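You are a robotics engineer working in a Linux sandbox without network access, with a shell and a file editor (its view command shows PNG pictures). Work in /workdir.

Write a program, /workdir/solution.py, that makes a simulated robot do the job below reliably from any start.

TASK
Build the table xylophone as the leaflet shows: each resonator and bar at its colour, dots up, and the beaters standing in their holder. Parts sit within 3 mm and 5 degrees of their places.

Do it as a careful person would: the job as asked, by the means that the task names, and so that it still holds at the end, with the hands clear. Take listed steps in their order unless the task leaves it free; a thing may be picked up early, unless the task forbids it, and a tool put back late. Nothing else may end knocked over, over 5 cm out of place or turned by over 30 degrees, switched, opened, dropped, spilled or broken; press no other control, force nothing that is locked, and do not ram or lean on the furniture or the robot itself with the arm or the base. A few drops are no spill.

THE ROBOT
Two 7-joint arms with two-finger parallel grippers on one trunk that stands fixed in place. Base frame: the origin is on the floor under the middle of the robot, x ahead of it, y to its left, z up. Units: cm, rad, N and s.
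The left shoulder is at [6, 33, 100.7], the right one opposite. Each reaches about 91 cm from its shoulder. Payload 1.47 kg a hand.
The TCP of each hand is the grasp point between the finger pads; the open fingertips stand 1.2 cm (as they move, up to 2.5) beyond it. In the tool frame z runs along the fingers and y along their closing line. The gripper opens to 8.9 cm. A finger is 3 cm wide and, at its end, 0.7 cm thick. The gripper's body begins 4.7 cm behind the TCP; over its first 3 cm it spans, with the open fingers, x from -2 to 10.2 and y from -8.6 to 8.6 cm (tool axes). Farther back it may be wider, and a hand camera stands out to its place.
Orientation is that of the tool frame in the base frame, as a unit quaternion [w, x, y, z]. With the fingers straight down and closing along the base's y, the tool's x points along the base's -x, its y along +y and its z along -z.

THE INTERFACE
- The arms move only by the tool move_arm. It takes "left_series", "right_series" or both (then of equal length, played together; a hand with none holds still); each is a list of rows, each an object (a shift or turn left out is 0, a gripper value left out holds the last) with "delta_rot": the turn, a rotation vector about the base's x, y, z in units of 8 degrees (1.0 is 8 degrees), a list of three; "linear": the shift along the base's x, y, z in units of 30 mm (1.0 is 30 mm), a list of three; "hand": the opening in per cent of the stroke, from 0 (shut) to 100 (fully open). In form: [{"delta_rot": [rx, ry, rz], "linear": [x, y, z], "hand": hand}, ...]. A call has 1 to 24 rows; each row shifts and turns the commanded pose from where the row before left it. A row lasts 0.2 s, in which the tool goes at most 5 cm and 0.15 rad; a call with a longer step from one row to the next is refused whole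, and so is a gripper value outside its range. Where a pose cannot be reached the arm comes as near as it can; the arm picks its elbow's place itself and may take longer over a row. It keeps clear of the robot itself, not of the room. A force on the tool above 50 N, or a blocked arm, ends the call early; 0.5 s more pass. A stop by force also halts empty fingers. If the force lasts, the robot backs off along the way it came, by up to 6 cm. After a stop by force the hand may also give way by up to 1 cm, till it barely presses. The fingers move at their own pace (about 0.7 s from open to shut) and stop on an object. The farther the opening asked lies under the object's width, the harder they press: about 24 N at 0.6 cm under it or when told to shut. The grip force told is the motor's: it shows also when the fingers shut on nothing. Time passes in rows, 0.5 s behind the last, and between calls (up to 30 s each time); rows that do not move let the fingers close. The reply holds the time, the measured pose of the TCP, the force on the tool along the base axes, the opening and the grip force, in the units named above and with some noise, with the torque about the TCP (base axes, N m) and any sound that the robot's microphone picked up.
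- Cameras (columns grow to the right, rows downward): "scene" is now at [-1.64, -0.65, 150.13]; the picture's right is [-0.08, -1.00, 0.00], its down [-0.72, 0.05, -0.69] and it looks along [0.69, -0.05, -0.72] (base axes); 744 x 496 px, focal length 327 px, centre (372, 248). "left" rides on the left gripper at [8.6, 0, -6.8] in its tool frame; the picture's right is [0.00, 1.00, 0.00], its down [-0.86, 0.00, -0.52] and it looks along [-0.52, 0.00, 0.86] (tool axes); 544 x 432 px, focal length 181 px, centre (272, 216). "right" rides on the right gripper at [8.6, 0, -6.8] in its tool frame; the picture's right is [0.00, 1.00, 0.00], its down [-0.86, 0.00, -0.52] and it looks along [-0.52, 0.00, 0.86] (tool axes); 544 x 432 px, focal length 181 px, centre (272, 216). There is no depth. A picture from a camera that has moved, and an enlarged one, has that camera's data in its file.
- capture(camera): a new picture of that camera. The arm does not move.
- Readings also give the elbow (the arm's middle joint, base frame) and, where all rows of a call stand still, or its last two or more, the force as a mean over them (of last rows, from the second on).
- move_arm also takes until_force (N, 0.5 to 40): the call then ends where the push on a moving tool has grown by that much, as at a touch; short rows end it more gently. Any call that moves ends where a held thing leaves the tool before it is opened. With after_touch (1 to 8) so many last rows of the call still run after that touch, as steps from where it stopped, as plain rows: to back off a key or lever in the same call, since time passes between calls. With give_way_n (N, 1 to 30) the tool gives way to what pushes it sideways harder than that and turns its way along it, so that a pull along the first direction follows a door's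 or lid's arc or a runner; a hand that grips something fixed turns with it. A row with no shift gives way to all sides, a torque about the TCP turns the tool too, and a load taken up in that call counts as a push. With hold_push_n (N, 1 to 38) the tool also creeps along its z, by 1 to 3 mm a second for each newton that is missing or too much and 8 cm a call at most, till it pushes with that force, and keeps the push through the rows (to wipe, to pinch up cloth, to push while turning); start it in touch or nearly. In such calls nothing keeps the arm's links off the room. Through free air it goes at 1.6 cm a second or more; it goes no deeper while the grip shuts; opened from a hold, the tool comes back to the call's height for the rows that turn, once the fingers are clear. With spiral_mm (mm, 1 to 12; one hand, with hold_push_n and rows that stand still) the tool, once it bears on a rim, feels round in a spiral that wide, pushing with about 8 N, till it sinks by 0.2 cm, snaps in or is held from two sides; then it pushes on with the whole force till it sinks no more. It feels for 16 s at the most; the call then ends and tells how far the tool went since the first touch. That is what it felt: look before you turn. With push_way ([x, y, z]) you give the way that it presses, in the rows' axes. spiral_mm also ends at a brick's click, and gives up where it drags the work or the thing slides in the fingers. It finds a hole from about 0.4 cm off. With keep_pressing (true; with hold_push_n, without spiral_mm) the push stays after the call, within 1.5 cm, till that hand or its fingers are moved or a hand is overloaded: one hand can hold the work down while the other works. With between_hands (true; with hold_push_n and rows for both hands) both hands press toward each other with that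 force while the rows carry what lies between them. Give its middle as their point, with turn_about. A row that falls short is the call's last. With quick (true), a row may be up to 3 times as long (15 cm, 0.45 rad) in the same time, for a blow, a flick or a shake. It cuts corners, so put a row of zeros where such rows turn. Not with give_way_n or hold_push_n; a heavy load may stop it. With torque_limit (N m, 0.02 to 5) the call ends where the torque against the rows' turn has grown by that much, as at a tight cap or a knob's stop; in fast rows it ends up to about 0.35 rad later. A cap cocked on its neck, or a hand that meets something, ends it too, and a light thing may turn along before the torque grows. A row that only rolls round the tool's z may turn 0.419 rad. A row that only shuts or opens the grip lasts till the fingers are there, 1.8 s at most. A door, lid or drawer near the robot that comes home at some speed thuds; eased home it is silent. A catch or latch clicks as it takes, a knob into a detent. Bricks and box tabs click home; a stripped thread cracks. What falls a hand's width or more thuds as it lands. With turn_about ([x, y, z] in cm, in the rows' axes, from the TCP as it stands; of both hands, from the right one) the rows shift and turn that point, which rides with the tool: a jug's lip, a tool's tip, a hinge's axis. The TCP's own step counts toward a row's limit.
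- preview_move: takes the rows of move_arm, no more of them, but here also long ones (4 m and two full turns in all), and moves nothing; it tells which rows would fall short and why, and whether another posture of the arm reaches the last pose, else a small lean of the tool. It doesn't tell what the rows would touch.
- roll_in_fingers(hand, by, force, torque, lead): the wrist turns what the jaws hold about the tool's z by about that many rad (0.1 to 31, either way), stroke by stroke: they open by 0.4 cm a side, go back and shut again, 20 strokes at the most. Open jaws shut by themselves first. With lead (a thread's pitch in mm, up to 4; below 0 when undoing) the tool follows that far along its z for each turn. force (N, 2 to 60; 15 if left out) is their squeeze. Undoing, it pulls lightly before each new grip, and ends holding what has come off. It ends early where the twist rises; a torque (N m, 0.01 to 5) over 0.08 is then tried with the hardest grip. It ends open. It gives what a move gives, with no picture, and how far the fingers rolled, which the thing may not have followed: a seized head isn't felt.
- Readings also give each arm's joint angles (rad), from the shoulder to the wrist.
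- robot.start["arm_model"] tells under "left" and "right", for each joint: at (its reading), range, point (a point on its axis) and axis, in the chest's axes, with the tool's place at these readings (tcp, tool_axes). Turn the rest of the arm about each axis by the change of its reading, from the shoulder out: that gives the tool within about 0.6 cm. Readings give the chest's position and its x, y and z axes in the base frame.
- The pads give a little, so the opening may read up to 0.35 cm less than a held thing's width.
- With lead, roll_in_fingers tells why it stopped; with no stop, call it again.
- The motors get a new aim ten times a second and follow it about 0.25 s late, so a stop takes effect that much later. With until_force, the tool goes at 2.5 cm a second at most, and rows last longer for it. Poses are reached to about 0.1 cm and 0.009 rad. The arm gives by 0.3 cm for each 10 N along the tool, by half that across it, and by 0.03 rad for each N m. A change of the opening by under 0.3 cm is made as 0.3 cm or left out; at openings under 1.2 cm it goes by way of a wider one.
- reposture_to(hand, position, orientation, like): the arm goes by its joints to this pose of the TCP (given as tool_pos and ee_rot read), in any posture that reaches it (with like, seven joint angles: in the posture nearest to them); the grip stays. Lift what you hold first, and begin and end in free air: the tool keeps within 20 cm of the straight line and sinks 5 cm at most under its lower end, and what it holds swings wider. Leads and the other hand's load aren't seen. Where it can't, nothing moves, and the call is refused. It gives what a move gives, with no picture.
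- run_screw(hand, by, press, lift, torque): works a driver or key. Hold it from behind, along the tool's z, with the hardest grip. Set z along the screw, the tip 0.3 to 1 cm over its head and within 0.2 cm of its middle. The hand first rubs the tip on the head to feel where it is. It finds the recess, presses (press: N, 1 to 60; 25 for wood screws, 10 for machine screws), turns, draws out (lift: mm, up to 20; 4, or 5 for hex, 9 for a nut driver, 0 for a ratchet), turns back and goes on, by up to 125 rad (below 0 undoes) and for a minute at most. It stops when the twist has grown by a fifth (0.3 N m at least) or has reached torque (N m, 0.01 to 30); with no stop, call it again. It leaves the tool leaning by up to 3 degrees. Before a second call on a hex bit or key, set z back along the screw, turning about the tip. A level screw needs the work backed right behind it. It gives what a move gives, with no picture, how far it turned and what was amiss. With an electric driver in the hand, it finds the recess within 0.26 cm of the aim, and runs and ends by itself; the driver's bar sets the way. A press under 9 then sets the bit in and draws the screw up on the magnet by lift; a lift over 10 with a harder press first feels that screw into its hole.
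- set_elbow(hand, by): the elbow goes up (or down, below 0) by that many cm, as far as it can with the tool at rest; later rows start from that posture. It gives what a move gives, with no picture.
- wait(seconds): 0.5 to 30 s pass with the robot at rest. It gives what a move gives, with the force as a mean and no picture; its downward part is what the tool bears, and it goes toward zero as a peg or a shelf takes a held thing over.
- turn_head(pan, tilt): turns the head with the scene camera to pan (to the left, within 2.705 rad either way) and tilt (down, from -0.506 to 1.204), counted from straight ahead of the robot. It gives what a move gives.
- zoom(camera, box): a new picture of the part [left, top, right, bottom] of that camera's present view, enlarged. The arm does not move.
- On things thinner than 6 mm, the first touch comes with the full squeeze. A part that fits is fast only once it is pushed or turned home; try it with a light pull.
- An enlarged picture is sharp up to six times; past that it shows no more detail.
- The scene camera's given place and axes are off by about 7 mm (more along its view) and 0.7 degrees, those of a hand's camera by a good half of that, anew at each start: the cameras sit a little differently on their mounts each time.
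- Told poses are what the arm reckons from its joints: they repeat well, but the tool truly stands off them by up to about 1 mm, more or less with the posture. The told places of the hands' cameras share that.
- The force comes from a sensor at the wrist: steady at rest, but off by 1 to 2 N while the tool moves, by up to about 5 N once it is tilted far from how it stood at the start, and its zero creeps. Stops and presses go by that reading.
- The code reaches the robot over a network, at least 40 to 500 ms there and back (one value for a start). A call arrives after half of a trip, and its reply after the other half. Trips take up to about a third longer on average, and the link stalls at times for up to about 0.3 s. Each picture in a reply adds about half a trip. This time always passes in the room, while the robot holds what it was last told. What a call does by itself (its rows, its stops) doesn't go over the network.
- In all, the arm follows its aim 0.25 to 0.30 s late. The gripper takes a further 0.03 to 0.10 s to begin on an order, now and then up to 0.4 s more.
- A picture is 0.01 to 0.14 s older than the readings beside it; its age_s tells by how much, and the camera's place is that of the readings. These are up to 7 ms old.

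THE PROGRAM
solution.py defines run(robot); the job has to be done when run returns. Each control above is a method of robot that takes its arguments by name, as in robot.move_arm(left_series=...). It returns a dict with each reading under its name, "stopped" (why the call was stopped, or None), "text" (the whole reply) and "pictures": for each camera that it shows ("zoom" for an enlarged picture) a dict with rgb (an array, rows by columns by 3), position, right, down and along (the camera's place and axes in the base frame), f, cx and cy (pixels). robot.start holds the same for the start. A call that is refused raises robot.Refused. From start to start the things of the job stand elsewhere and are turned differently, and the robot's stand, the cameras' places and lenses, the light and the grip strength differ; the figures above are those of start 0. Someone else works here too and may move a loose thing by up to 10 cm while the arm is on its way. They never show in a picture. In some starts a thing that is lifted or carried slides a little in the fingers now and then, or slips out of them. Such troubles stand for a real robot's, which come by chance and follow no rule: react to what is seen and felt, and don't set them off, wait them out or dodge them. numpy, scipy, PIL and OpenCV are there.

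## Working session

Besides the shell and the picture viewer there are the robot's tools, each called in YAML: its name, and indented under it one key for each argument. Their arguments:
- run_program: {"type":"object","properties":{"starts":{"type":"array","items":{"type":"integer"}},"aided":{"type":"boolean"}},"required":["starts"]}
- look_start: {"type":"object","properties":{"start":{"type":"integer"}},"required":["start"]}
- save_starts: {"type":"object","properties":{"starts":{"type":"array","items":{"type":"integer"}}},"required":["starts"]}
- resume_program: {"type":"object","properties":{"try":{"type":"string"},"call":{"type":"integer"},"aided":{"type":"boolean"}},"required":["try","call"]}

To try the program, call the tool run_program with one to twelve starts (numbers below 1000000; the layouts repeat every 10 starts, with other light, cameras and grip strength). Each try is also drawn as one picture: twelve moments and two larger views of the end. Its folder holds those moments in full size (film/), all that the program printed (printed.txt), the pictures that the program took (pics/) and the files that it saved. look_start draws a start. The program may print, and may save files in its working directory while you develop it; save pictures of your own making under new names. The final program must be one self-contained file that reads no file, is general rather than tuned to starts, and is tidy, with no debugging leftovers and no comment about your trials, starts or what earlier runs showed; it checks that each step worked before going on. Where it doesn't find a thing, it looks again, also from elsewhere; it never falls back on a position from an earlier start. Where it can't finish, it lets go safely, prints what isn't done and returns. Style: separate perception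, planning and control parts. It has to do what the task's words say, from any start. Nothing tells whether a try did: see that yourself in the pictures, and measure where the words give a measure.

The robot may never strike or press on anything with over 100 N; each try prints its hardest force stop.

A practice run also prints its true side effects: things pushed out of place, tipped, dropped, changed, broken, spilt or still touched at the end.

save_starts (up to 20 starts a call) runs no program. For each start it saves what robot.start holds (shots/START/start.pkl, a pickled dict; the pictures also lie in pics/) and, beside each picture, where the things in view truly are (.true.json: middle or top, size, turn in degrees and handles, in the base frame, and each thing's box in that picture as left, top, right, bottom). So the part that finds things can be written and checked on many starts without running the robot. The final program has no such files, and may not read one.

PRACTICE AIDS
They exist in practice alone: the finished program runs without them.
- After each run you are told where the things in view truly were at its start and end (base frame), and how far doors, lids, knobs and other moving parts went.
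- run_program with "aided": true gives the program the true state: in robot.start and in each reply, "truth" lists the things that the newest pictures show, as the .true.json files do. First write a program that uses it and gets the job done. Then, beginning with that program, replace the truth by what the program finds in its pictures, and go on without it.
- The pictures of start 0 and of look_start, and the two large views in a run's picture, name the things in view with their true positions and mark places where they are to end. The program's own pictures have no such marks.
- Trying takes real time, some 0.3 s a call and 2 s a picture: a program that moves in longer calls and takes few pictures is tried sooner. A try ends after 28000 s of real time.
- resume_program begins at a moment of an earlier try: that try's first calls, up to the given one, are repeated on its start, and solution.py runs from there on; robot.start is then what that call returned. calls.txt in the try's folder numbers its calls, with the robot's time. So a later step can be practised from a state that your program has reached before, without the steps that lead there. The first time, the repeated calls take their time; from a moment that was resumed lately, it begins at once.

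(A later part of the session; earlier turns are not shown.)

```bash
cd /workdir/dev; ls -la . src; cat src/p1_geometry.py; cat src/p2_things.py
```

```text
.:
total 3896
drwxr-xr-x 3 agent agent    4096 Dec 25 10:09 .
drwxr-xr-x 7 agent agent    4096 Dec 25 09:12 ..
-rw-r--r-- 1 agent agent     510 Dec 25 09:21 b1.py
-rw-r--r-- 1 agent agent    2446 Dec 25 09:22 b2.py
-rw-r--r-- 1 agent agent     833 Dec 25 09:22 b3.py
-rw-r--r-- 1 agent agent    1368 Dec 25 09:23 b4.py
-rw-r--r-- 1 agent agent    1419 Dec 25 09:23 b5.py
-rw-r--r-- 1 agent agent     726 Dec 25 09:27 b6.py
-rw-r--r-- 1 agent agent    2734 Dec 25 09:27 b7.py
-rw-r--r-- 1 agent agent    1382 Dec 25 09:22 ba.pkl
-rw-r--r-- 1 agent agent   49025 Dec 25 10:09 built.py
-rw-r--r-- 1 agent agent    1598 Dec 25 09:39 c1.py
-rw-r--r-- 1 agent agent    6685 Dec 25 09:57 cal.pkl
-rw-r--r-- 1 agent agent     109 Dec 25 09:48 data.py
-rw-r--r-- 1 agent agent     698 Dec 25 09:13 e1.py
-rw-r--r-- 1 agent agent    1708 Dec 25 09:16 e2.py
-rw-r--r-- 1 agent agent    1212 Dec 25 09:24 e3.py
-rw-r--r-- 1 agent agent     364 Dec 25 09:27 e4.py
-rw-r--r-- 1 agent agent    1944 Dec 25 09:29 e5.py
-rw-r--r-- 1 agent agent    1088 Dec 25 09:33 e6.py
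-rw-r--r-- 1 agent agent     769 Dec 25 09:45 e7.py
-rw-r--r-- 1 agent agent    2179 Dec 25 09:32 k2.py
-rw-r--r-- 1 agent agent     917 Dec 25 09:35 k3.py
-rw-r--r-- 1 agent agent    2337 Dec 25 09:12 kin.py
-rw-r--r-- 1 agent agent   32182 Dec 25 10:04 lay.pkl
-rw-r--r-- 1 agent agent     242 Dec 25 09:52 lib.py
-rw-r--r-- 1 agent agent  965675 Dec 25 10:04 m.png
-rw-r--r-- 1 agent agent 1441263 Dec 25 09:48 m1.png
-rw-r--r-- 1 agent agent 1323365 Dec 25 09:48 m2.png
-rw-r--r-- 1 agent agent    4206 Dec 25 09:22 meas.py
-rw-r--r-- 1 agent agent     854 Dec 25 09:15 mont.py
drwxr-xr-x 2 agent agent    4096 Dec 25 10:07 src
-rw-r--r-- 1 agent agent    1000 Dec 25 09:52 t1.py
-rw-r--r-- 1 agent agent     513 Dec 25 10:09 t10.py
-rw-r--r-- 1 agent agent     324 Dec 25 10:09 t11.py
-rw-r--r-- 1 agent agent    1591 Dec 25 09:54 t2.py
-rw-r--r-- 1 agent agent    1112 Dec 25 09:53 t3.py
-rw-r--r-- 1 agent agent    2666 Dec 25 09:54 t4.py
-rw-r--r-- 1 agent agent    2019 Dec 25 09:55 t5.py
-rw-r--r-- 1 agent agent    1408 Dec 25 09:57 t6.py
-rw-r--r-- 1 agent agent    1588 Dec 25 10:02 t7.py
-rw-r--r-- 1 agent agent     491 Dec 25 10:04 t8.py
-rw-r--r-- 1 agent agent    2030 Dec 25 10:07 t9.py
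-rw-r--r-- 1 agent agent     708 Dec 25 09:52 viz.py
-rw-r--r-- 1 agent agent    3490 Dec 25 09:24 xlib.py

src:
total 64
drwxr-xr-x 2 agent agent  4096 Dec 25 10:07 .
drwxr-xr-x 3 agent agent  4096 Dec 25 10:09 ..
-rw-r--r-- 1 agent agent  5405 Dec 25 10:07 p1_geometry.py
-rw-r--r-- 1 agent agent 17335 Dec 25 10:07 p2_things.py
-rw-r--r-- 1 agent agent 10979 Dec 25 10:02 p3_perception.py
-rw-r--r-- 1 agent agent 15306 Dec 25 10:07 p4_planning.py
"""Builds the table xylophone: resonators, pin rails, bars, then the beaters.

Units are cm, degrees (rad for joints) and N. A pose is a 4x4 matrix.
Parts of this file: geometry, models of the things, perception, planning, control, the job.
"""
from collections import namedtuple
from functools import lru_cache
from itertools import product

import cv2
import numpy as np
from scipy.optimize import least_squares
from scipy.spatial.transform import Rotation

# ======================================================================================
# Geometry
# ======================================================================================

X, Y, Z = np.eye(3)
inv = np.linalg.inv
norm = np.linalg.norm


def shift(x=0.0, y=0.0, z=0.0):
    pose = np.eye(4)
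    pose[:3, 3] = x, y, z
    return pose


def turn(axis, degrees=1.0):
    """The turn about an axis through the origin; the axis' length multiplies the angle."""
    pose = np.eye(4)
    pose[:3, :3] = cv2.Rodrigues(np.radians(degrees) * np.asarray(axis, float))[0]
    return pose


def unit(vectors):
    return vectors / np.maximum(norm(vectors, axis=-1, keepdims=True), 1e-9)


def heading(vector):
    return np.degrees(np.arctan2(vector[1], vector[0]))


def raised(pose, by):
    return shift(z=by) @ pose


def levelled(pose):
    return shift(*pose[:3, 3]) @ turn(Z, heading(pose[:3, 0]))


def moved(pose, points):
    return points @ pose[:3, :3].T + pose[:3, 3]


def nudged(pose, step):
    """The pose shifted by step[:3] and turned on the spot by the rotation vector step[3:]."""
    result = turn(step[3:]) @ pose
    result[:3, 3] = pose[:3, 3] + step[:3]
    return result


def step_between(start, end):
    """The step that nudges start into end."""
    rotation = Rotation.from_matrix(end[:3, :3] @ start[:3, :3].T)
    return np.r_[end[:3, 3] - start[:3, 3], rotation.as_rotvec(degrees=True)]


def gap_between(start, end):
    """Distance and angle between two poses."""
    step = step_between(start, end)
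    return norm(step[:3]), norm(step[3:])


def poses_along(waypoints, length, angle):
    """Poses from the first waypoint to the last, at most a length and an angle apart."""
    poses = [waypoints[0]]
    for start, end in zip(waypoints, waypoints[1:]):
        step = step_between(start, end)
        count = int(np.ceil(max(norm(step[:3]) / length, norm(step[3:]) / angle, 1e-3)))
        poses += [nudged(start, step * (i + 1) / count) for i in range(count)]
    return poses


Solid = namedtuple("Solid", "pose half round")


def box(xs, ys, zs):
    limits = np.array([xs, ys, zs], float)
    return Solid(shift(*limits.mean(axis=1)), np.ptp(limits, axis=1) / 2, False)


def cylinder(radius, zs, x=0.0, y=0.0):
    return box((x - radius, x + radius), (y - radius, y + radius), zs)._replace(round=True)


def posed(pose, solids, grow=0.0):
    return [Solid(pose @ solid.pose, solid.half + grow, solid.round) for solid in solids]


def skin(solid, spacing):
    """Points all over the surface of a solid."""
    counts = np.ceil(2 * solid.half / spacing).astype(int) + 1
    grid = np.array(list(product(*[np.linspace(-1, 1, count) for count in counts])))
    grid = grid[np.abs(grid).max(axis=1) == 1]
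    if solid.round:
        grid[:, :2] = unit(grid[:, :2]) * np.abs(grid[:, :2]).max(axis=1, keepdims=True)
    return moved(solid.pose, grid * solid.half)


class Solids:
    """Boxes and cylinders that answer for many points at once."""

    def __init__(self, solids):
        poses = np.array([solid.pose for solid in solids])
        self.centres, self.axes = poses[:, :3, 3], poses[:, :3, :3]
        self.halves = np.array([solid.half for solid in solids])
        self.round = np.array([solid.round for solid in solids])

    def _beyond(self, points, which):
        local = np.abs((points[None] - self.centres[which, None]) @ self.axes[which])
        is_round = self.round[which]
        local[is_round, :, 0] = np.hypot(local[is_round, :, 0], local[is_round, :, 1])
        local[is_round, :, 1] = -1e3
        beyond = local - self.halves[which, None]
        return norm(np.maximum(beyond, 0), axis=2) + np.minimum(beyond.max(axis=2), 0)

    def distance(self, points, limit):
        """Distance of each point from the nearest solid, at most limit; negative inside."""
        middle = (points.min(axis=0) + points.max(axis=0)) / 2
        radius = norm(points - middle, axis=1).max()
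        near = np.flatnonzero(self._beyond(middle[None], slice(None))[:, 0] < radius + limit)
        return self._beyond(points, near).min(axis=0, initial=limit)

    def hide(self, eye, points):
        """Which points a solid hides from the eye."""
        origin = (eye - self.centres[:, None]) @ self.axes
        ray = (points - eye) @ self.axes + 1e-9
        half = self.halves[:, None]
        middle, width = -origin / ray, np.abs(half / ray)
        square = (ray[..., :2] ** 2).sum(axis=2)
        nearest = -(origin[..., :2] * ray[..., :2]).sum(axis=2) / square
        chord = nearest ** 2 - ((origin[..., :2] ** 2).sum(axis=2) - half[..., 0] ** 2) / square
        middle[self.round, :, :2] = nearest[self.round, :, None]
        width[self.round, :, :2] = (np.sign(chord) * np.sqrt(np.abs(chord)))[self.round, :, None]
        enter, leave = (middle - width).max(axis=2), (middle + width).min(axis=2)
        return ((enter < leave) & (enter < 1) & (leave > 0)).any(axis=0)


# ======================================================================================
# Models of the things
# ======================================================================================

COLOURS = ("red", "orange", "yellow", "green", "teal", "blue", "purple", "pink")

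# Hue and its tolerance, then the ranges of saturation and of brightness (the table's is 1).
PAINTS = {
    "red": (3, 9, 0.62, 1.0, 0.25, 9.0),
    "orange": (26, 8, 0.68, 1.0, 0.3, 9.0),
    "yellow": (52, 8, 0.62, 1.0, 0.4, 9.0),
    "green": (122, 22, 0.35, 1.0, 0.2, 9.0),
    "teal": (180, 16, 0.4, 1.0, 0.2, 9.0),
    "blue": (219, 14, 0.42, 1.0, 0.2, 9.0),
    "purple": (267, 18, 0.35, 1.0, 0.2, 9.0),
    "pink": (338, 16, 0.2, 0.52, 0.5, 9.0),
    "wood": (41, 8, 0.28, 0.62, 0.55, 9.0),
    "rosewood": (22, 11, 0.3, 0.65, 0.2, 1.1),
    "felt": (0, 9, 0.45, 0.8, 0.25, 1.3),
    "grey": (0, 180, 0.0, 0.18, 0.35, 9.0),
    "dark": (0, 180, 0.0, 1.0, 0.0, 0.35),
}
PAINT_NAMES = list(PAINTS)

# A point of an outline, with the direction to the side on which the paint lies.
EDGE = np.dtype([("point", float, 3), ("along", float, 3), ("inward", float, 3), ("paint", int)])
# Points that show a paint (or, unless present, anything else) where their normals face the eye.
Patch = namedtuple("Patch", "points normals paint present")


def edges(points, along, inward, paint):
    result = np.empty(len(points), EDGE)
    result["point"], result["along"], result["inward"] = points, along, inward
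    result["paint"] = PAINT_NAMES.index(paint)
    return result


def moved_edges(pose, outline):
    result = outline.copy()
    result["point"] = moved(pose, outline["point"])
    for field in ("along", "inward"):
        result[field] = outline[field] @ pose[:3, :3].T
    return result


def spokes(count):
    angles = (np.arange(count) + 0.5) * 2 * np.pi / count
    return np.c_[np.cos(angles), np.sin(angles), np.zeros(count)]


def lattice(xs, ys, zs):
    return np.array(list(product(*map(np.atleast_1d, (xs, ys, zs)))), float)


def line_edges(start, end, inward, paint, spacing=0.5):
    count = max(int(norm(end - start) / spacing), 3)
    shares = np.linspace(0, 1, count + 2)[1:-1, None]
    return edges(start + shares * (end - start), unit(end - start), inward, paint)


def ring_edges(eye, centre, radius, paint, count=16, outside=False):
    """A circle on a face that looks up, with the paint inside or outside it."""
    out = spokes(count if eye[2] > centre[2] else 0)
    return edges(centre + radius * out, np.cross(Z, out), out if outside else -out, paint)


def silhouette(eye, solid, paint, spacing=0.5):
    """The outline of a solid as the eye sees it."""
    eye, half, found = moved(inv(solid.pose), eye), solid.half, []
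    if solid.round:
        radius, out = half[0], spokes(int(24 * half[0]))
        for side in (-1, 1):
            rim = out[(out @ eye > radius) != (side * eye[2] > half[2])]
            points = radius * rim + side * half[2] * Z
            found.append(edges(points, np.cross(Z, rim), -points, paint))
            if norm(eye[:2]) > 1.05 * radius:
                angle = np.arctan2(eye[1], eye[0]) + side * np.arccos(radius / norm(eye[:2]))
                flank = radius * np.array([np.cos(angle), np.sin(angle), 0])
                found.append(line_edges(flank - half * Z, flank + half * Z, -flank, paint, spacing))
    else:
        for axis, first, second in product(range(3), (-1, 1), (-1, 1)):
            signs = np.roll([0, first, second], axis)
            if (signs * eye > half).sum() == 1:
                reach = half * (signs == 0)
                found.append(line_edges(signs * half - reach, signs * half + reach, -signs * half, paint, spacing))
    return moved_edges(solid.pose, np.concatenate(found or [np.empty(0, EDGE)]))


def ball_edges(eye, radius, paint):
    towards, sine = unit(eye), radius / norm(eye)
    across = unit(np.cross(towards, np.eye(3)[np.abs(towards).argmin()]))
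    out = spokes(32) @ np.array([across, np.cross(towards, across), towards])
    points = radius * (sine * towards + np.sqrt(1 - sine ** 2) * out)
    return edges(points, np.cross(towards, out), -out, paint)


class Thing:
    """A rigid thing whose pose is kept relative to its holder: None, the frame or an arm.

    Each kind gives its solids, its outline, the patches that tell it from other things, a
    key point with its paint, and its rests: how it can lie on a table at height zero.
    A part also gives its twists: the turns about its z that leave it as it was; its entry:
    how far above its seat it begins to engage; and its drop: from how high it may be let go.
    """

    def __init__(self, name):
        self.name, self.holder, self.local = name, None, None

    @property
    def pose(self):
        return self.local if self.holder is None else self.holder.pose @ self.local

    def put(self, pose, holder=None):
        self.holder = holder
        self.local = pose if holder is None else inv(holder.pose) @ pose

    def forget(self):
        self.holder = self.local = None

    def like(self, pose, model):
        """Of all the poses that look the same as pose, the one nearest to the model."""
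        relative = inv(pose) @ model
        angle = np.degrees(np.arctan2(relative[1, 0] - relative[0, 1], relative[0, 0] + relative[1, 1]))
        period = 360 / len(self.twists)
        return pose @ turn(Z, angle if period < 90 else period * round(angle / period))


class Frame(Thing):
    """Origin: top of the deck, amid the row of holes; x points away, y towards the red end."""

    HEIGHT, SPACING, DOT_X = 9.44, 4.2, 2.5
    POSTS = ((5.66, 17.39), (3.84, -17.39))
    HOLDER_HOLE, HOLDER_DEPTH = np.array([3.6, -21.1, -3.0]), 5.0

    def __init__(self):
        super().__init__("frame")
        self.deck = box((-7.38, 7.38), (-19.0, 19.0), (-0.62, 0))
        self.solids = [self.deck, box((-7.3, 7.3), (-18.6, 18.6), (-8.3, -0.62)),
                       box((-7.8, 7.8), (-23.0, 19.4), (-self.HEIGHT, -8.3)),
                       box((-6.0, 6.0), (-22.6, -19.6), (-8.3, self.HOLDER_HOLE[2]))]
        self.solids += [cylinder(0.3, (0, 1.28), side * x, y) for x, y in self.POSTS for side in (-1, 1)]
        self.patches = [Patch(lattice((-self.DOT_X, self.DOT_X), self.slot(k), 0), Z, colour, True)
                        for k, colour in enumerate(COLOURS)]
        self.patches.append(Patch(lattice((-6.8, 6.8), np.linspace(-18, 18, 7), 0), Z, "wood", True))
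        self.key = np.array([self.DOT_X, self.slot(4), 0]), COLOURS[4]
        self.rests, self.twists = [shift(z=self.HEIGHT)], (0,)
        self.leaflet_space = posed(shift(12.5) @ turn(Y, 12), [box((0, 25), (-30, 30), (0, 32))])

    @classmethod
    def slot(cls, index):
        return (3.5 - index) * cls.SPACING

    def outline(self, eye):
        found = [silhouette(eye, self.deck, "wood", 1.0)]
        for side in (-1, 1):
            found.append(ring_edges(eye, self.HOLDER_HOLE * (side, 1, 1), 0.5, "dark"))
            found += [ring_edges(eye, np.array([side * self.DOT_X, self.slot(k), 0]), 0.5, colour)
                      for k, colour in enumerate(COLOURS)]
        return np.concatenate(found)


class Resonator(Thing):
    """Origin: middle of the collar's top; z points up."""

    LENGTHS = (8.2, 7.3, 6.5, 6.1, 5.4, 4.8, 4.3, 4.0)
    RADIUS, TUBE, MOUTH, COLLAR = 1.74, 1.4, 1.26, 1.4

    def __init__(self, index):
        super().__init__(f"{COLOURS[index]} resonator")
        self.index, self.colour, self.length = index, COLOURS[index], self.LENGTHS[index]
        self.solids = [cylinder(self.RADIUS, (-self.COLLAR, -0.06)), cylinder(self.TUBE, (-self.length, -self.COLLAR))]
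        out = spokes(16)
        self.patches = [Patch(1.5 * out, Z, self.colour, True), Patch(0.8 * out, Z, self.colour, False),
                        Patch(self.RADIUS * out - 0.3 * Z, out, self.colour, True),
                        Patch(self.RADIUS * out - 1.1 * Z, out, self.colour, True),
                        Patch(2.4 * out + 0.8 * Z, None, self.colour, False),
                        Patch(self.TUBE * out - (self.length - 0.5) * Z, out, "grey", True)]
        self.key = np.array([1.6, 0, -0.3]), self.colour
        slope = np.degrees(np.arctan2(self.RADIUS - self.TUBE, self.length - self.COLLAR))
        self.rests = [shift(z=self.length), shift(z=self.RADIUS + 0.08) @ turn(Y, slope - 90)]
        self.twists, self.entry = range(0, 360, 10), self.length - self.COLLAR
        self.drop = min(self.entry - 0.8, 2.6)

    def outline(self, eye):
        return np.concatenate([silhouette(eye, self.solids[0], self.colour, 0.3),
                               silhouette(eye, self.solids[1], "grey"),
                               ring_edges(eye, np.zeros(3), self.MOUTH, self.colour, 32, outside=True)])


class Rail(Thing):
    """Origin: middle of the underside; y runs along it."""

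    HALF_LENGTH, HALF_WIDTH, WOOD, FELT, TOP = 18.4, 0.8, 1.7, 1.85, 4.08
    HOLE_Y, PIN_SPACING, PIN = 17.415, 4.206, 0.2

    def __init__(self, number):
        super().__init__(f"pin rail {number + 1}")
        self.solids = [box((-self.HALF_WIDTH, self.HALF_WIDTH), (-self.HALF_LENGTH, self.HALF_LENGTH), (0, self.WOOD)),
                       box((-0.74, 0.74), (-16.6, 16.6), (self.WOOD, self.FELT))]
        self.solids += [cylinder(self.PIN, (self.FELT, self.TOP), y=(k - 3.5) * self.PIN_SPACING) for k in range(8)]
        ys = np.arange(-3, 4) * self.PIN_SPACING
        self.patches = [Patch(lattice(0, np.r_[ys, -16, 16], self.FELT), Z, "felt", True),
                        Patch(lattice((-0.55, 0.55), (-17.9, -17.1, 17.1, 17.9), self.WOOD), Z, "wood", True),
                        Patch(lattice(0, (-19.2, 19.2), self.WOOD), Z, "felt", False)]
        self.patches += [Patch(lattice(side * self.HALF_WIDTH, ys * 1.4, 0.8), side * X, "wood", True) for side in (-1, 1)]
        self.key = self.FELT * Z, "felt"
        self.rests = [np.eye(4)]
        self.twists, self.entry, self.drop = (0, 180), 1.3, 0.15

    def outline(self, eye):
        found = [silhouette(eye, self.solids[0], "wood"), silhouette(eye, self.solids[1], "felt")]
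        found += [silhouette(eye, pin, "grey", 0.4) for pin in self.solids[2:]]
        found += [ring_edges(eye, np.array([0, y, self.WOOD]), 0.37, "wood", outside=True)
                  for y in (-self.HOLE_Y, self.HOLE_Y)]
        return np.concatenate(found)


class Bar(Thing):
    """Origin: middle of the dot; x runs along it, away from the player."""

    HALF_WIDTH, THICKNESS, DOT = 1.6, 1.4, 1.17

    def __init__(self, index):
        super().__init__(f"{COLOURS[index]} bar")
        self.index, self.colour = index, COLOURS[index]
        half = self.half_length = 10.0 - 0.4 * index
        self.hole_x = 0.552 * half
        self.solids = [box((-half, half), (-self.HALF_WIDTH, self.HALF_WIDTH), (-self.THICKNESS, 0))]
        xs = np.array([-half + 0.5, -0.72 * half, -2.2, 2.2, 0.72 * half, half - 0.5])
        self.patches = [Patch(0.92 * spokes(12), Z, self.colour, True),
                        Patch(lattice(xs, (-1.1, 1.1), 0), Z, "rosewood", True)]
        self.key = 0.92 * Y, self.colour
        self.rests = [shift(z=self.THICKNESS)]
        self.twists, self.entry, self.drop = (0,), Rail.TOP - Rail.FELT, 0.45

    def outline(self, eye):
        found = [silhouette(eye, self.solids[0], "rosewood", 0.3), ring_edges(eye, np.zeros(3), self.DOT, self.colour, 40)]
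        found += [ring_edges(eye, side * self.hole_x * X, 0.33, "dark") for side in (-1, 1)]
        return np.concatenate(found)


class Beater(Thing):
    """Origin: middle of the ball; the stick runs down -z."""

    BALL, STICK, LENGTH = 1.1, 0.4, 19.05

    def __init__(self, number):
        super().__init__(f"beater {number + 1}")
        self.solids = [cylinder(self.STICK, (-self.LENGTH, -self.BALL)), cylinder(0.9, (-0.9, 0.9))]
        self.patches = [Patch(0.5 * np.r_[np.eye(3), -np.eye(3)], None, "blue", True),
                        Patch(lattice(0, 0, np.linspace(-18.3, -2.5, 16)), None, "wood", True)]
        self.key = np.zeros(3), "blue"
        slope = np.degrees(np.arcsin((self.BALL - self.STICK) / self.LENGTH))
        self.rests = [shift(z=self.BALL) @ turn(Y, slope - 90)]
        self.twists, self.entry, self.drop = range(0, 360, 10), Frame.HOLDER_DEPTH, 1.5

    def outline(self, eye):
        return np.concatenate([silhouette(eye, self.solids[0], "wood", 0.3), ball_edges(eye, self.BALL, "blue")])


def finger_tip(width):
    """How far the fingertips stand beyond the TCP at an opening."""
    return np.sqrt(5.5 ** 2 - (width / 2 - 0.9) ** 2) - 3.0


def link(start, end, depth, thickness):
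    """A bar of the finger linkage between two points (y, z) of the tool frame."""
    start, end = np.r_[0, start], np.r_[0, end]
    pose = shift(*(start + end) / 2) @ turn(X, np.degrees(np.arctan2(*(end - start)[:0:-1])))
    return Solid(pose, np.array([depth, norm(end - start) + thickness, thickness]) / 2, False)


@lru_cache(maxsize=None)
def gripper(width):
    """The solids of the fingers and of the rest of the hand at an opening, in the tool frame."""
    tip, half = finger_tip(width), width / 2
    elbow = (half + 4.2 - 0.9 * (width / 8.9) ** 4, tip - 7.5)
    finger = [box((-1.5, 1.5), (half, half + 0.7), (tip - 5.0, tip)),
              box((-1.0, 1.0), (half + 0.7, half + 1.2), (tip - 4.0, tip - 0.9))]
    linkage = [link((half + 0.9, tip - 4.6), elbow, 2.8, 1.3), link(elbow, (4.5, -10.5), 2.0, 1.2),
               link((half + 0.9, tip - 4.8), (1.6, -7.5), 2.8, 1.2)]
    body = [box((-3.0, 3.0), (-5.1, 5.1), (-8.0, -4.7)), box((-3.75, 3.75), (-5.1, 5.1), (-15.0, -8.0)),
            box((-5.6, -3.2), (-2.0, 2.0), (-12.0, -8.4)), cylinder(4.5, (-26.0, -15.0)),
            box((3.7, 10.8), (-1.4, 1.4), (-12.0, -7.0))]
    mirror = turn(Z, 180)
    return finger + posed(mirror, finger), linkage + posed(mirror, linkage) + body


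def finger_outline(width):
    """The edges of the finger pads that the hand's own camera sees, in the tool frame."""
    tip, inner, outer = finger_tip(width) - 0.11, width / 2 + 0.03, width / 2 + 0.79
    lines = [((-1.48, inner, tip - 3.0), (-1.48, inner, tip - 0.2), (1, 1, 0)),
             ((-1.3, inner, tip), (1.3, inner, tip), (0, 1, -1)),
             ((1.48, inner + 0.1, tip), (1.48, outer - 0.15, tip), (-1, 0, -1)),
             ((1.48, outer, tip - 0.1), (1.48, outer, tip - 0.8), (-1, -1, 0))]
    return np.concatenate([line_edges(*np.array(line) * (1, side, 1), "dark", 0.15)
                           for line in lines for side in (-1, 1)])


class World:
    """All that is known about the table: its height and where each thing is."""

    def __init__(self):
        self.table_height, self.frame = None, Frame()
        self.resonators, self.bars = [Resonator(k) for k in range(8)], [Bar(k) for k in range(8)]
        self.rails, self.beaters = [Rail(0), Rail(1)], [Beater(0), Beater(1)]
        self.parts = self.resonators + self.rails + self.bars + self.beaters
        self.seated = {}

    def loose(self):
        return [part for part in self.parts if part.local is not None and part.holder is None]

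    def lost(self):
        return [part for part in self.parts if part.local is None]

    def solids(self, but=(), grow=0.0):
        things = [thing for thing in [self.frame] + self.parts if thing.local is not None and thing not in but]
        return [solid for thing in things for solid in posed(thing.pose, thing.solids, grow)]

    def obstacles(self, but=()):
        table = box((45, 115), (-150, 150), (self.table_height - 4, self.table_height))
        return Solids(self.solids(but) + posed(self.frame.pose, self.frame.leaflet_space) + [table])

    def assembly_outline(self, eye):
        """The outline of the frame with all that sits on it, in the frame's axes."""
        return np.concatenate([self.frame.outline(eye)] + [
            moved_edges(part.local, part.outline(moved(inv(part.local), eye))) for part in self.seated])

    def side_for(self, part):
        """The seat that a rail or beater takes: 1 for the far one, which comes first, else -1."""
        if part in self.seated:
            return self.seated[part]
        return -1 if any(type(other) is type(part) and side > 0 for other, side in self.seated.items()) else 1

    def seat(self, part):
        """The pose in which a part belongs on the frame."""
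        frame, side = self.frame, self.side_for(part)
        if isinstance(part, Resonator):
            local = shift(0, frame.slot(part.index), part.COLLAR)
        elif isinstance(part, Rail):
            (x_red, y_red), (x_pink, y_pink) = frame.POSTS
            local = shift(side * (x_red + x_pink) / 2) @ turn(Z, -side * np.degrees(np.arctan2(x_red - x_pink, y_red - y_pink)))
        elif isinstance(part, Bar):
            pin = np.array([0, (3.5 - part.index) * Rail.PIN_SPACING, Rail.FELT])
            pins = [moved(rail.local, pin * (1, np.sign(rail.local[1, 1]), 1)) for rail in self.rails]
            near, far = sorted(pins, key=lambda point: point[0])
            local = shift(*(near + far)[:2] / 2, Rail.FELT + part.THICKNESS) @ turn(Z, heading(far - near))
        else:
            local = shift(*frame.HOLDER_HOLE * (side, 1, 1) + (part.LENGTH - frame.HOLDER_DEPTH) * Z)
        return frame.pose @ local
```

```bash
cd /workdir/dev; cat src/p3_perception.py
```

```text
# ======================================================================================
# Perception
# ======================================================================================

PAINT_TABLE = np.array(list(PAINTS.values()), np.float32)
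DARK, GREY = PAINT_NAMES.index("dark"), PAINT_NAMES.index("grey")


def likeness(colours, paint):
    """From 0 to 1: how well balanced colours (rows, columns, 3) match a paint, or one per row."""
    hue, saturation, value = cv2.split(cv2.cvtColor(colours, cv2.COLOR_RGB2HSV))
    middle, spread, dullest, richest, darkest, brightest = PAINT_TABLE[np.atleast_1d(paint)].T[:, :, None]
    off_hue = np.abs((hue - middle + 180) % 360 - 180)
    return (np.clip(2.4 - 1.4 * off_hue / spread, 0, 1)
            * np.clip(1 + np.minimum(saturation - dullest, richest - saturation) / 0.12, 0, 1)
            * np.clip(1 + np.minimum(value - darkest, brightest - value) / 0.2, 0, 1))


class View:
    """One picture with its camera's pose, corrected by the error of the camera's mount."""

    def __init__(self, picture, mount, blockers=()):
        axes = np.c_[picture["right"], picture["down"], picture["along"]]
        self.told = shift(*picture["position"])
        self.told[:3, :3] = Rotation.from_matrix(axes).as_matrix()
        self.pose = self.told @ mount
        self.focal, self.centre = picture["f"], np.array([picture["cx"], picture["cy"]]) - 0.5
        self.image = cv2.GaussianBlur(picture["rgb"].astype(np.float32), (0, 0), 0.7)
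        self.size = np.array(self.image.shape[1::-1])
        self.blockers, self.maps = list(blockers), {}
        self.covered = self._mask(self.blockers)

    @property
    def eye(self):
        return self.pose[:3, 3]

    def project(self, points):
        """Pixels and depths of points."""
        local = (points - self.eye) @ self.pose[:3, :3]
        depth = np.maximum(local[..., 2], 1e-3)
        return self.focal * local[..., :2] / depth[..., None] + self.centre, depth

    def on_plane(self, pixels, height):
        rays = np.c_[(pixels - self.centre) / self.focal, np.ones(len(pixels))] @ self.pose[:3, :3].T
        rays = rays[rays[:, 2] < -0.05]
        return self.eye + rays * ((height - self.eye[2]) / rays[:, 2:])

    def _mask(self, solids):
        mask = np.zeros(self.image.shape[:2], np.uint8)
        for solid in solids:
            pixels, depth = self.project(skin(solid, 3.0))
            if (depth > 0.5).sum() > 2:
                cv2.fillConvexPoly(mask, cv2.convexHull(np.rint(pixels[depth > 0.5]).astype(np.int32)), 1)
        return mask > 0

    def cells(self, points):
        """Index of the pixel of each point, and whether that pixel shows the room."""
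        pixels = np.rint(np.clip(self.project(points)[0], -1, 1e4)).astype(int)
        inside = ((pixels >= 0) & (pixels < self.size)).all(axis=-1)
        index = np.where(inside, pixels[..., 1] * self.size[0] + pixels[..., 0], 0)
        return index, inside & ~self.covered.ravel()[index]

    def table_colour(self, table_height):
        """The colour of the bare table, or None where too little of it is in view."""
        index, shown = self.cells(lattice(np.arange(52, 90), np.arange(-56, 57), table_height))
        colours = self.image.reshape(-1, 3)[index[shown]]
        colours = colours[colours.min(axis=1) > np.maximum(0.68 * colours.max(axis=1), 35)]
        return np.median(colours, axis=0) if len(colours) > 150 else None

    def balance(self, table_colour):
        self.image /= table_colour.astype(np.float32)

    def paint_map(self, paint):
        if paint not in self.maps:
            self.maps[paint] = likeness(self.image, PAINT_NAMES.index(paint))
        return self.maps[paint]


def agreement(view, thing, poses):
    """For each pose: from 0 to 1, how well the view shows the thing's patches there."""
    axes, origins = poses[:, :3, :3].transpose(0, 2, 1), poses[:, None, :3, 3]
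    logs, weights = 0.0, 0.0
    for patch in thing.patches:
        points = patch.points @ axes + origins
        index, shown = view.cells(points)
        facing = np.ones_like(shown)
        if patch.normals is not None:
            normals = np.broadcast_to(patch.normals, patch.points.shape) @ axes
            facing = (normals * unit(view.eye - points)).sum(axis=2) > 0.25
        match = view.paint_map(patch.paint).ravel()[index]
        match = np.where(shown, match if patch.present else 1 - match, 0.55)
        weight = np.minimum(facing.sum(axis=1) / 2, 1)
        logs += weight * np.log(0.03 + (match * facing).sum(axis=1) / np.maximum(facing.sum(axis=1), 1))
        weights += weight
    return np.exp(logs / np.maximum(weights, 1e-6)) * (weights > 0)


def guesses(view, thing, rest, height, region, count=3):
    """The best few distinct poses in which the thing rests at a height with its key on its paint."""
    key, paint = thing.key
    pixels = np.argwhere((view.paint_map(paint) > 0.6) & ~view.covered)[:, ::-1]
    spots = view.on_plane(pixels, height + moved(rest, key)[2])
    cells, hits = np.unique(np.rint(spots[region(spots)] / 0.4), axis=0, return_counts=True)
    spots = 0.4 * cells[np.argsort(-hits)[:600]]
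    radius = max(norm(moved(rest, patch.points - key)[:, :2], axis=1).max() for patch in thing.patches)
    turns = np.array([turn(Z, yaw) for yaw in np.linspace(0, 360, int(12 * radius), endpoint=False)])
    turned = turns @ shift(*-moved(rest, key)) @ rest
    turned[:, 2, 3] = height + rest[2, 3]
    scored = []
    for first in range(0, len(spots), 100):
        poses = np.repeat(turned[None], len(spots[first:first + 100]), axis=0)
        poses[:, :, :2, 3] += spots[first:first + 100, None, :2]
        scores = agreement(view, thing, poses.reshape(-1, 4, 4)).reshape(len(poses), -1)
        scored += [(row.max(), options[row.argmax()]) for row, options in zip(scores, poses)]
    found = []
    for score, pose in sorted(scored, key=lambda guess: -guess[0]):
        if score > 0.5 and len(found) < count and all(gap_between(pose, other)[0] > 1.2 for _, other in found):
            found.append((score, pose))
    return found


Marks = namedtuple("Marks", "view points pixels normals sought")


def find_marks(view, outline, pose, blockers, reach):
    """Looks up to reach cm to each side of an outline for the edges of its paints."""
    world = moved_edges(pose, outline)
    pixels, depth = view.project(world["point"])
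    keep = (depth > 2) & ((pixels > 4) & (pixels < view.size - 5)).all(axis=1)
    if blockers:
        keep[keep] = ~Solids(blockers).hide(view.eye, world["point"][keep])
    outline, world, pixels, depth = outline[keep], world[keep], pixels[keep], depth[keep]
    if not keep.any():
        return Marks(view, outline["point"], pixels, pixels, 0)
    along, inward = (view.project(world["point"] + 0.01 * unit(world[field]))[0] - pixels for field in ("along", "inward"))
    normals = unit(along[:, ::-1] * (1, -1))
    normals *= -np.sign((normals * inward).sum(axis=1, keepdims=True))
    span = np.clip(reach * view.focal / depth, 1.5, 45)[:, None]
    offsets = np.arange(-2 * int(span.max()) - 8, 2 * int(span.max()) + 9) / 2
    across = (pixels[:, None] + offsets[:, None] * normals[:, None]).astype(np.float32)
    colours = cv2.remap(view.image, across, None, cv2.INTER_LINEAR, borderMode=cv2.BORDER_REPLICATE)
    match, light = likeness(colours, outline["paint"]), colours.max(axis=2) + 0.03
    drop = match[:, :-8] - match[:, 8:]
    drop = np.where(outline["paint"][:, None] == DARK, 1.4 * (0.9 - light[:, :-8] / light[:, 8:]), drop)
    slope = norm(colours[:, 5:-3] - colours[:, 3:-5], axis=2)
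    offsets = offsets[4:-4]
    peak = (slope >= np.roll(slope, 1, axis=1)) & (slope >= np.roll(slope, -1, axis=1)) & (np.abs(offsets) <= span)
    merit = peak * np.sqrt(slope) * (drop > 0.3) * drop * (1 - 0.4 * (offsets / span) ** 2)
    rows, best = np.arange(len(merit)), merit[:, 1:-1].argmax(axis=1) + 1
    before, top, after = (slope[rows, best + i] for i in (-1, 0, 1))
    offset = offsets[best] + 0.25 * (before - after) / np.minimum(before - 2 * top + after, -1e-6)
    good = merit[rows, best] > 0.05
    return Marks(view, outline["point"][good], (pixels + offset[:, None] * normals)[good], normals[good],
                 int((good | (outline["paint"] != GREY)).sum()))


def misfit(marks, pose):
    """How far each mark lies off the outline (cm), its noise, and its change with a nudge."""
    view, points = marks.view, moved(pose, marks.points)
    pixels, depth = view.project(points)
    errors = ((marks.pixels - pixels) * marks.normals).sum(axis=1) * depth / view.focal
    slant = ((pixels - view.centre) * marks.normals).sum(axis=1) / view.focal
    gradient = np.c_[marks.normals, -slant] @ view.pose[:3, :3].T
    change = np.c_[gradient, np.radians(np.cross(points - pose[:3, 3], gradient))]
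    return errors, np.hypot(0.025, 0.4 * depth / view.focal), change


Fit = namedtuple("Fit", "pose support count marks")


def fit_outline(views, outline_for, pose, doubt, solids_for, reach, axes=np.eye(3)):
    """Fits a pose to the edges in the views.

    doubt is the spread of the given pose: shifts along and turns about the given axes.
    support tells which share of the outline that should be in sight was found in its place.
    """
    prior = np.kron(np.eye(2), axes.T) / np.asarray(doubt, float)[:, None]
    guess = pose
    for scope in np.geomspace(reach, 0.1, 3 + int(reach > 0.4) + int(reach > 0.9)):
        marks = [find_marks(view, outline_for(moved(inv(pose), view.eye)), pose,
                            solids_for(pose, view), scope) for view in views]
        for _ in range(4):
            errors, noise, change = map(np.concatenate, zip(*[misfit(m, pose) for m in marks]))
            weights = 1 / (2 * noise * np.hypot(1, errors / np.hypot(noise, scope / 4)))
            system = np.r_[change * weights[:, None], prior]
            wanted = np.r_[errors * weights, prior @ step_between(pose, guess)]
            pose = nudged(pose, np.linalg.lstsq(system, wanted, rcond=None)[0])
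    count = int((np.abs(errors) < 2 * noise).sum())
    return Fit(pose, count / max(sum(m.sought for m in marks), 1), count, marks)


def calibrate(sightings, frame_pose, frame_doubt):
    """One camera's mount error and the frame's pose, from marks on the frame and the fingers.

    Each sighting is marks with the pose of what they lie on, or with None for the frame.
    """
    doubt = np.r_[[0.5] * 6, frame_doubt]

    def errors(values):
        found = [values / doubt]
        for marks, pose in sightings:
            marks.view.pose = marks.view.told @ nudged(np.eye(4), values[:6])
            error, noise, _ = misfit(marks, nudged(frame_pose, values[6:]) if pose is None else pose)
            found.append(np.arctan(error / noise / 3))
        return np.concatenate(found)

    values = least_squares(errors, np.zeros(12), x_scale=doubt).x
    return nudged(np.eye(4), values[:6]), nudged(frame_pose, values[6:])
```

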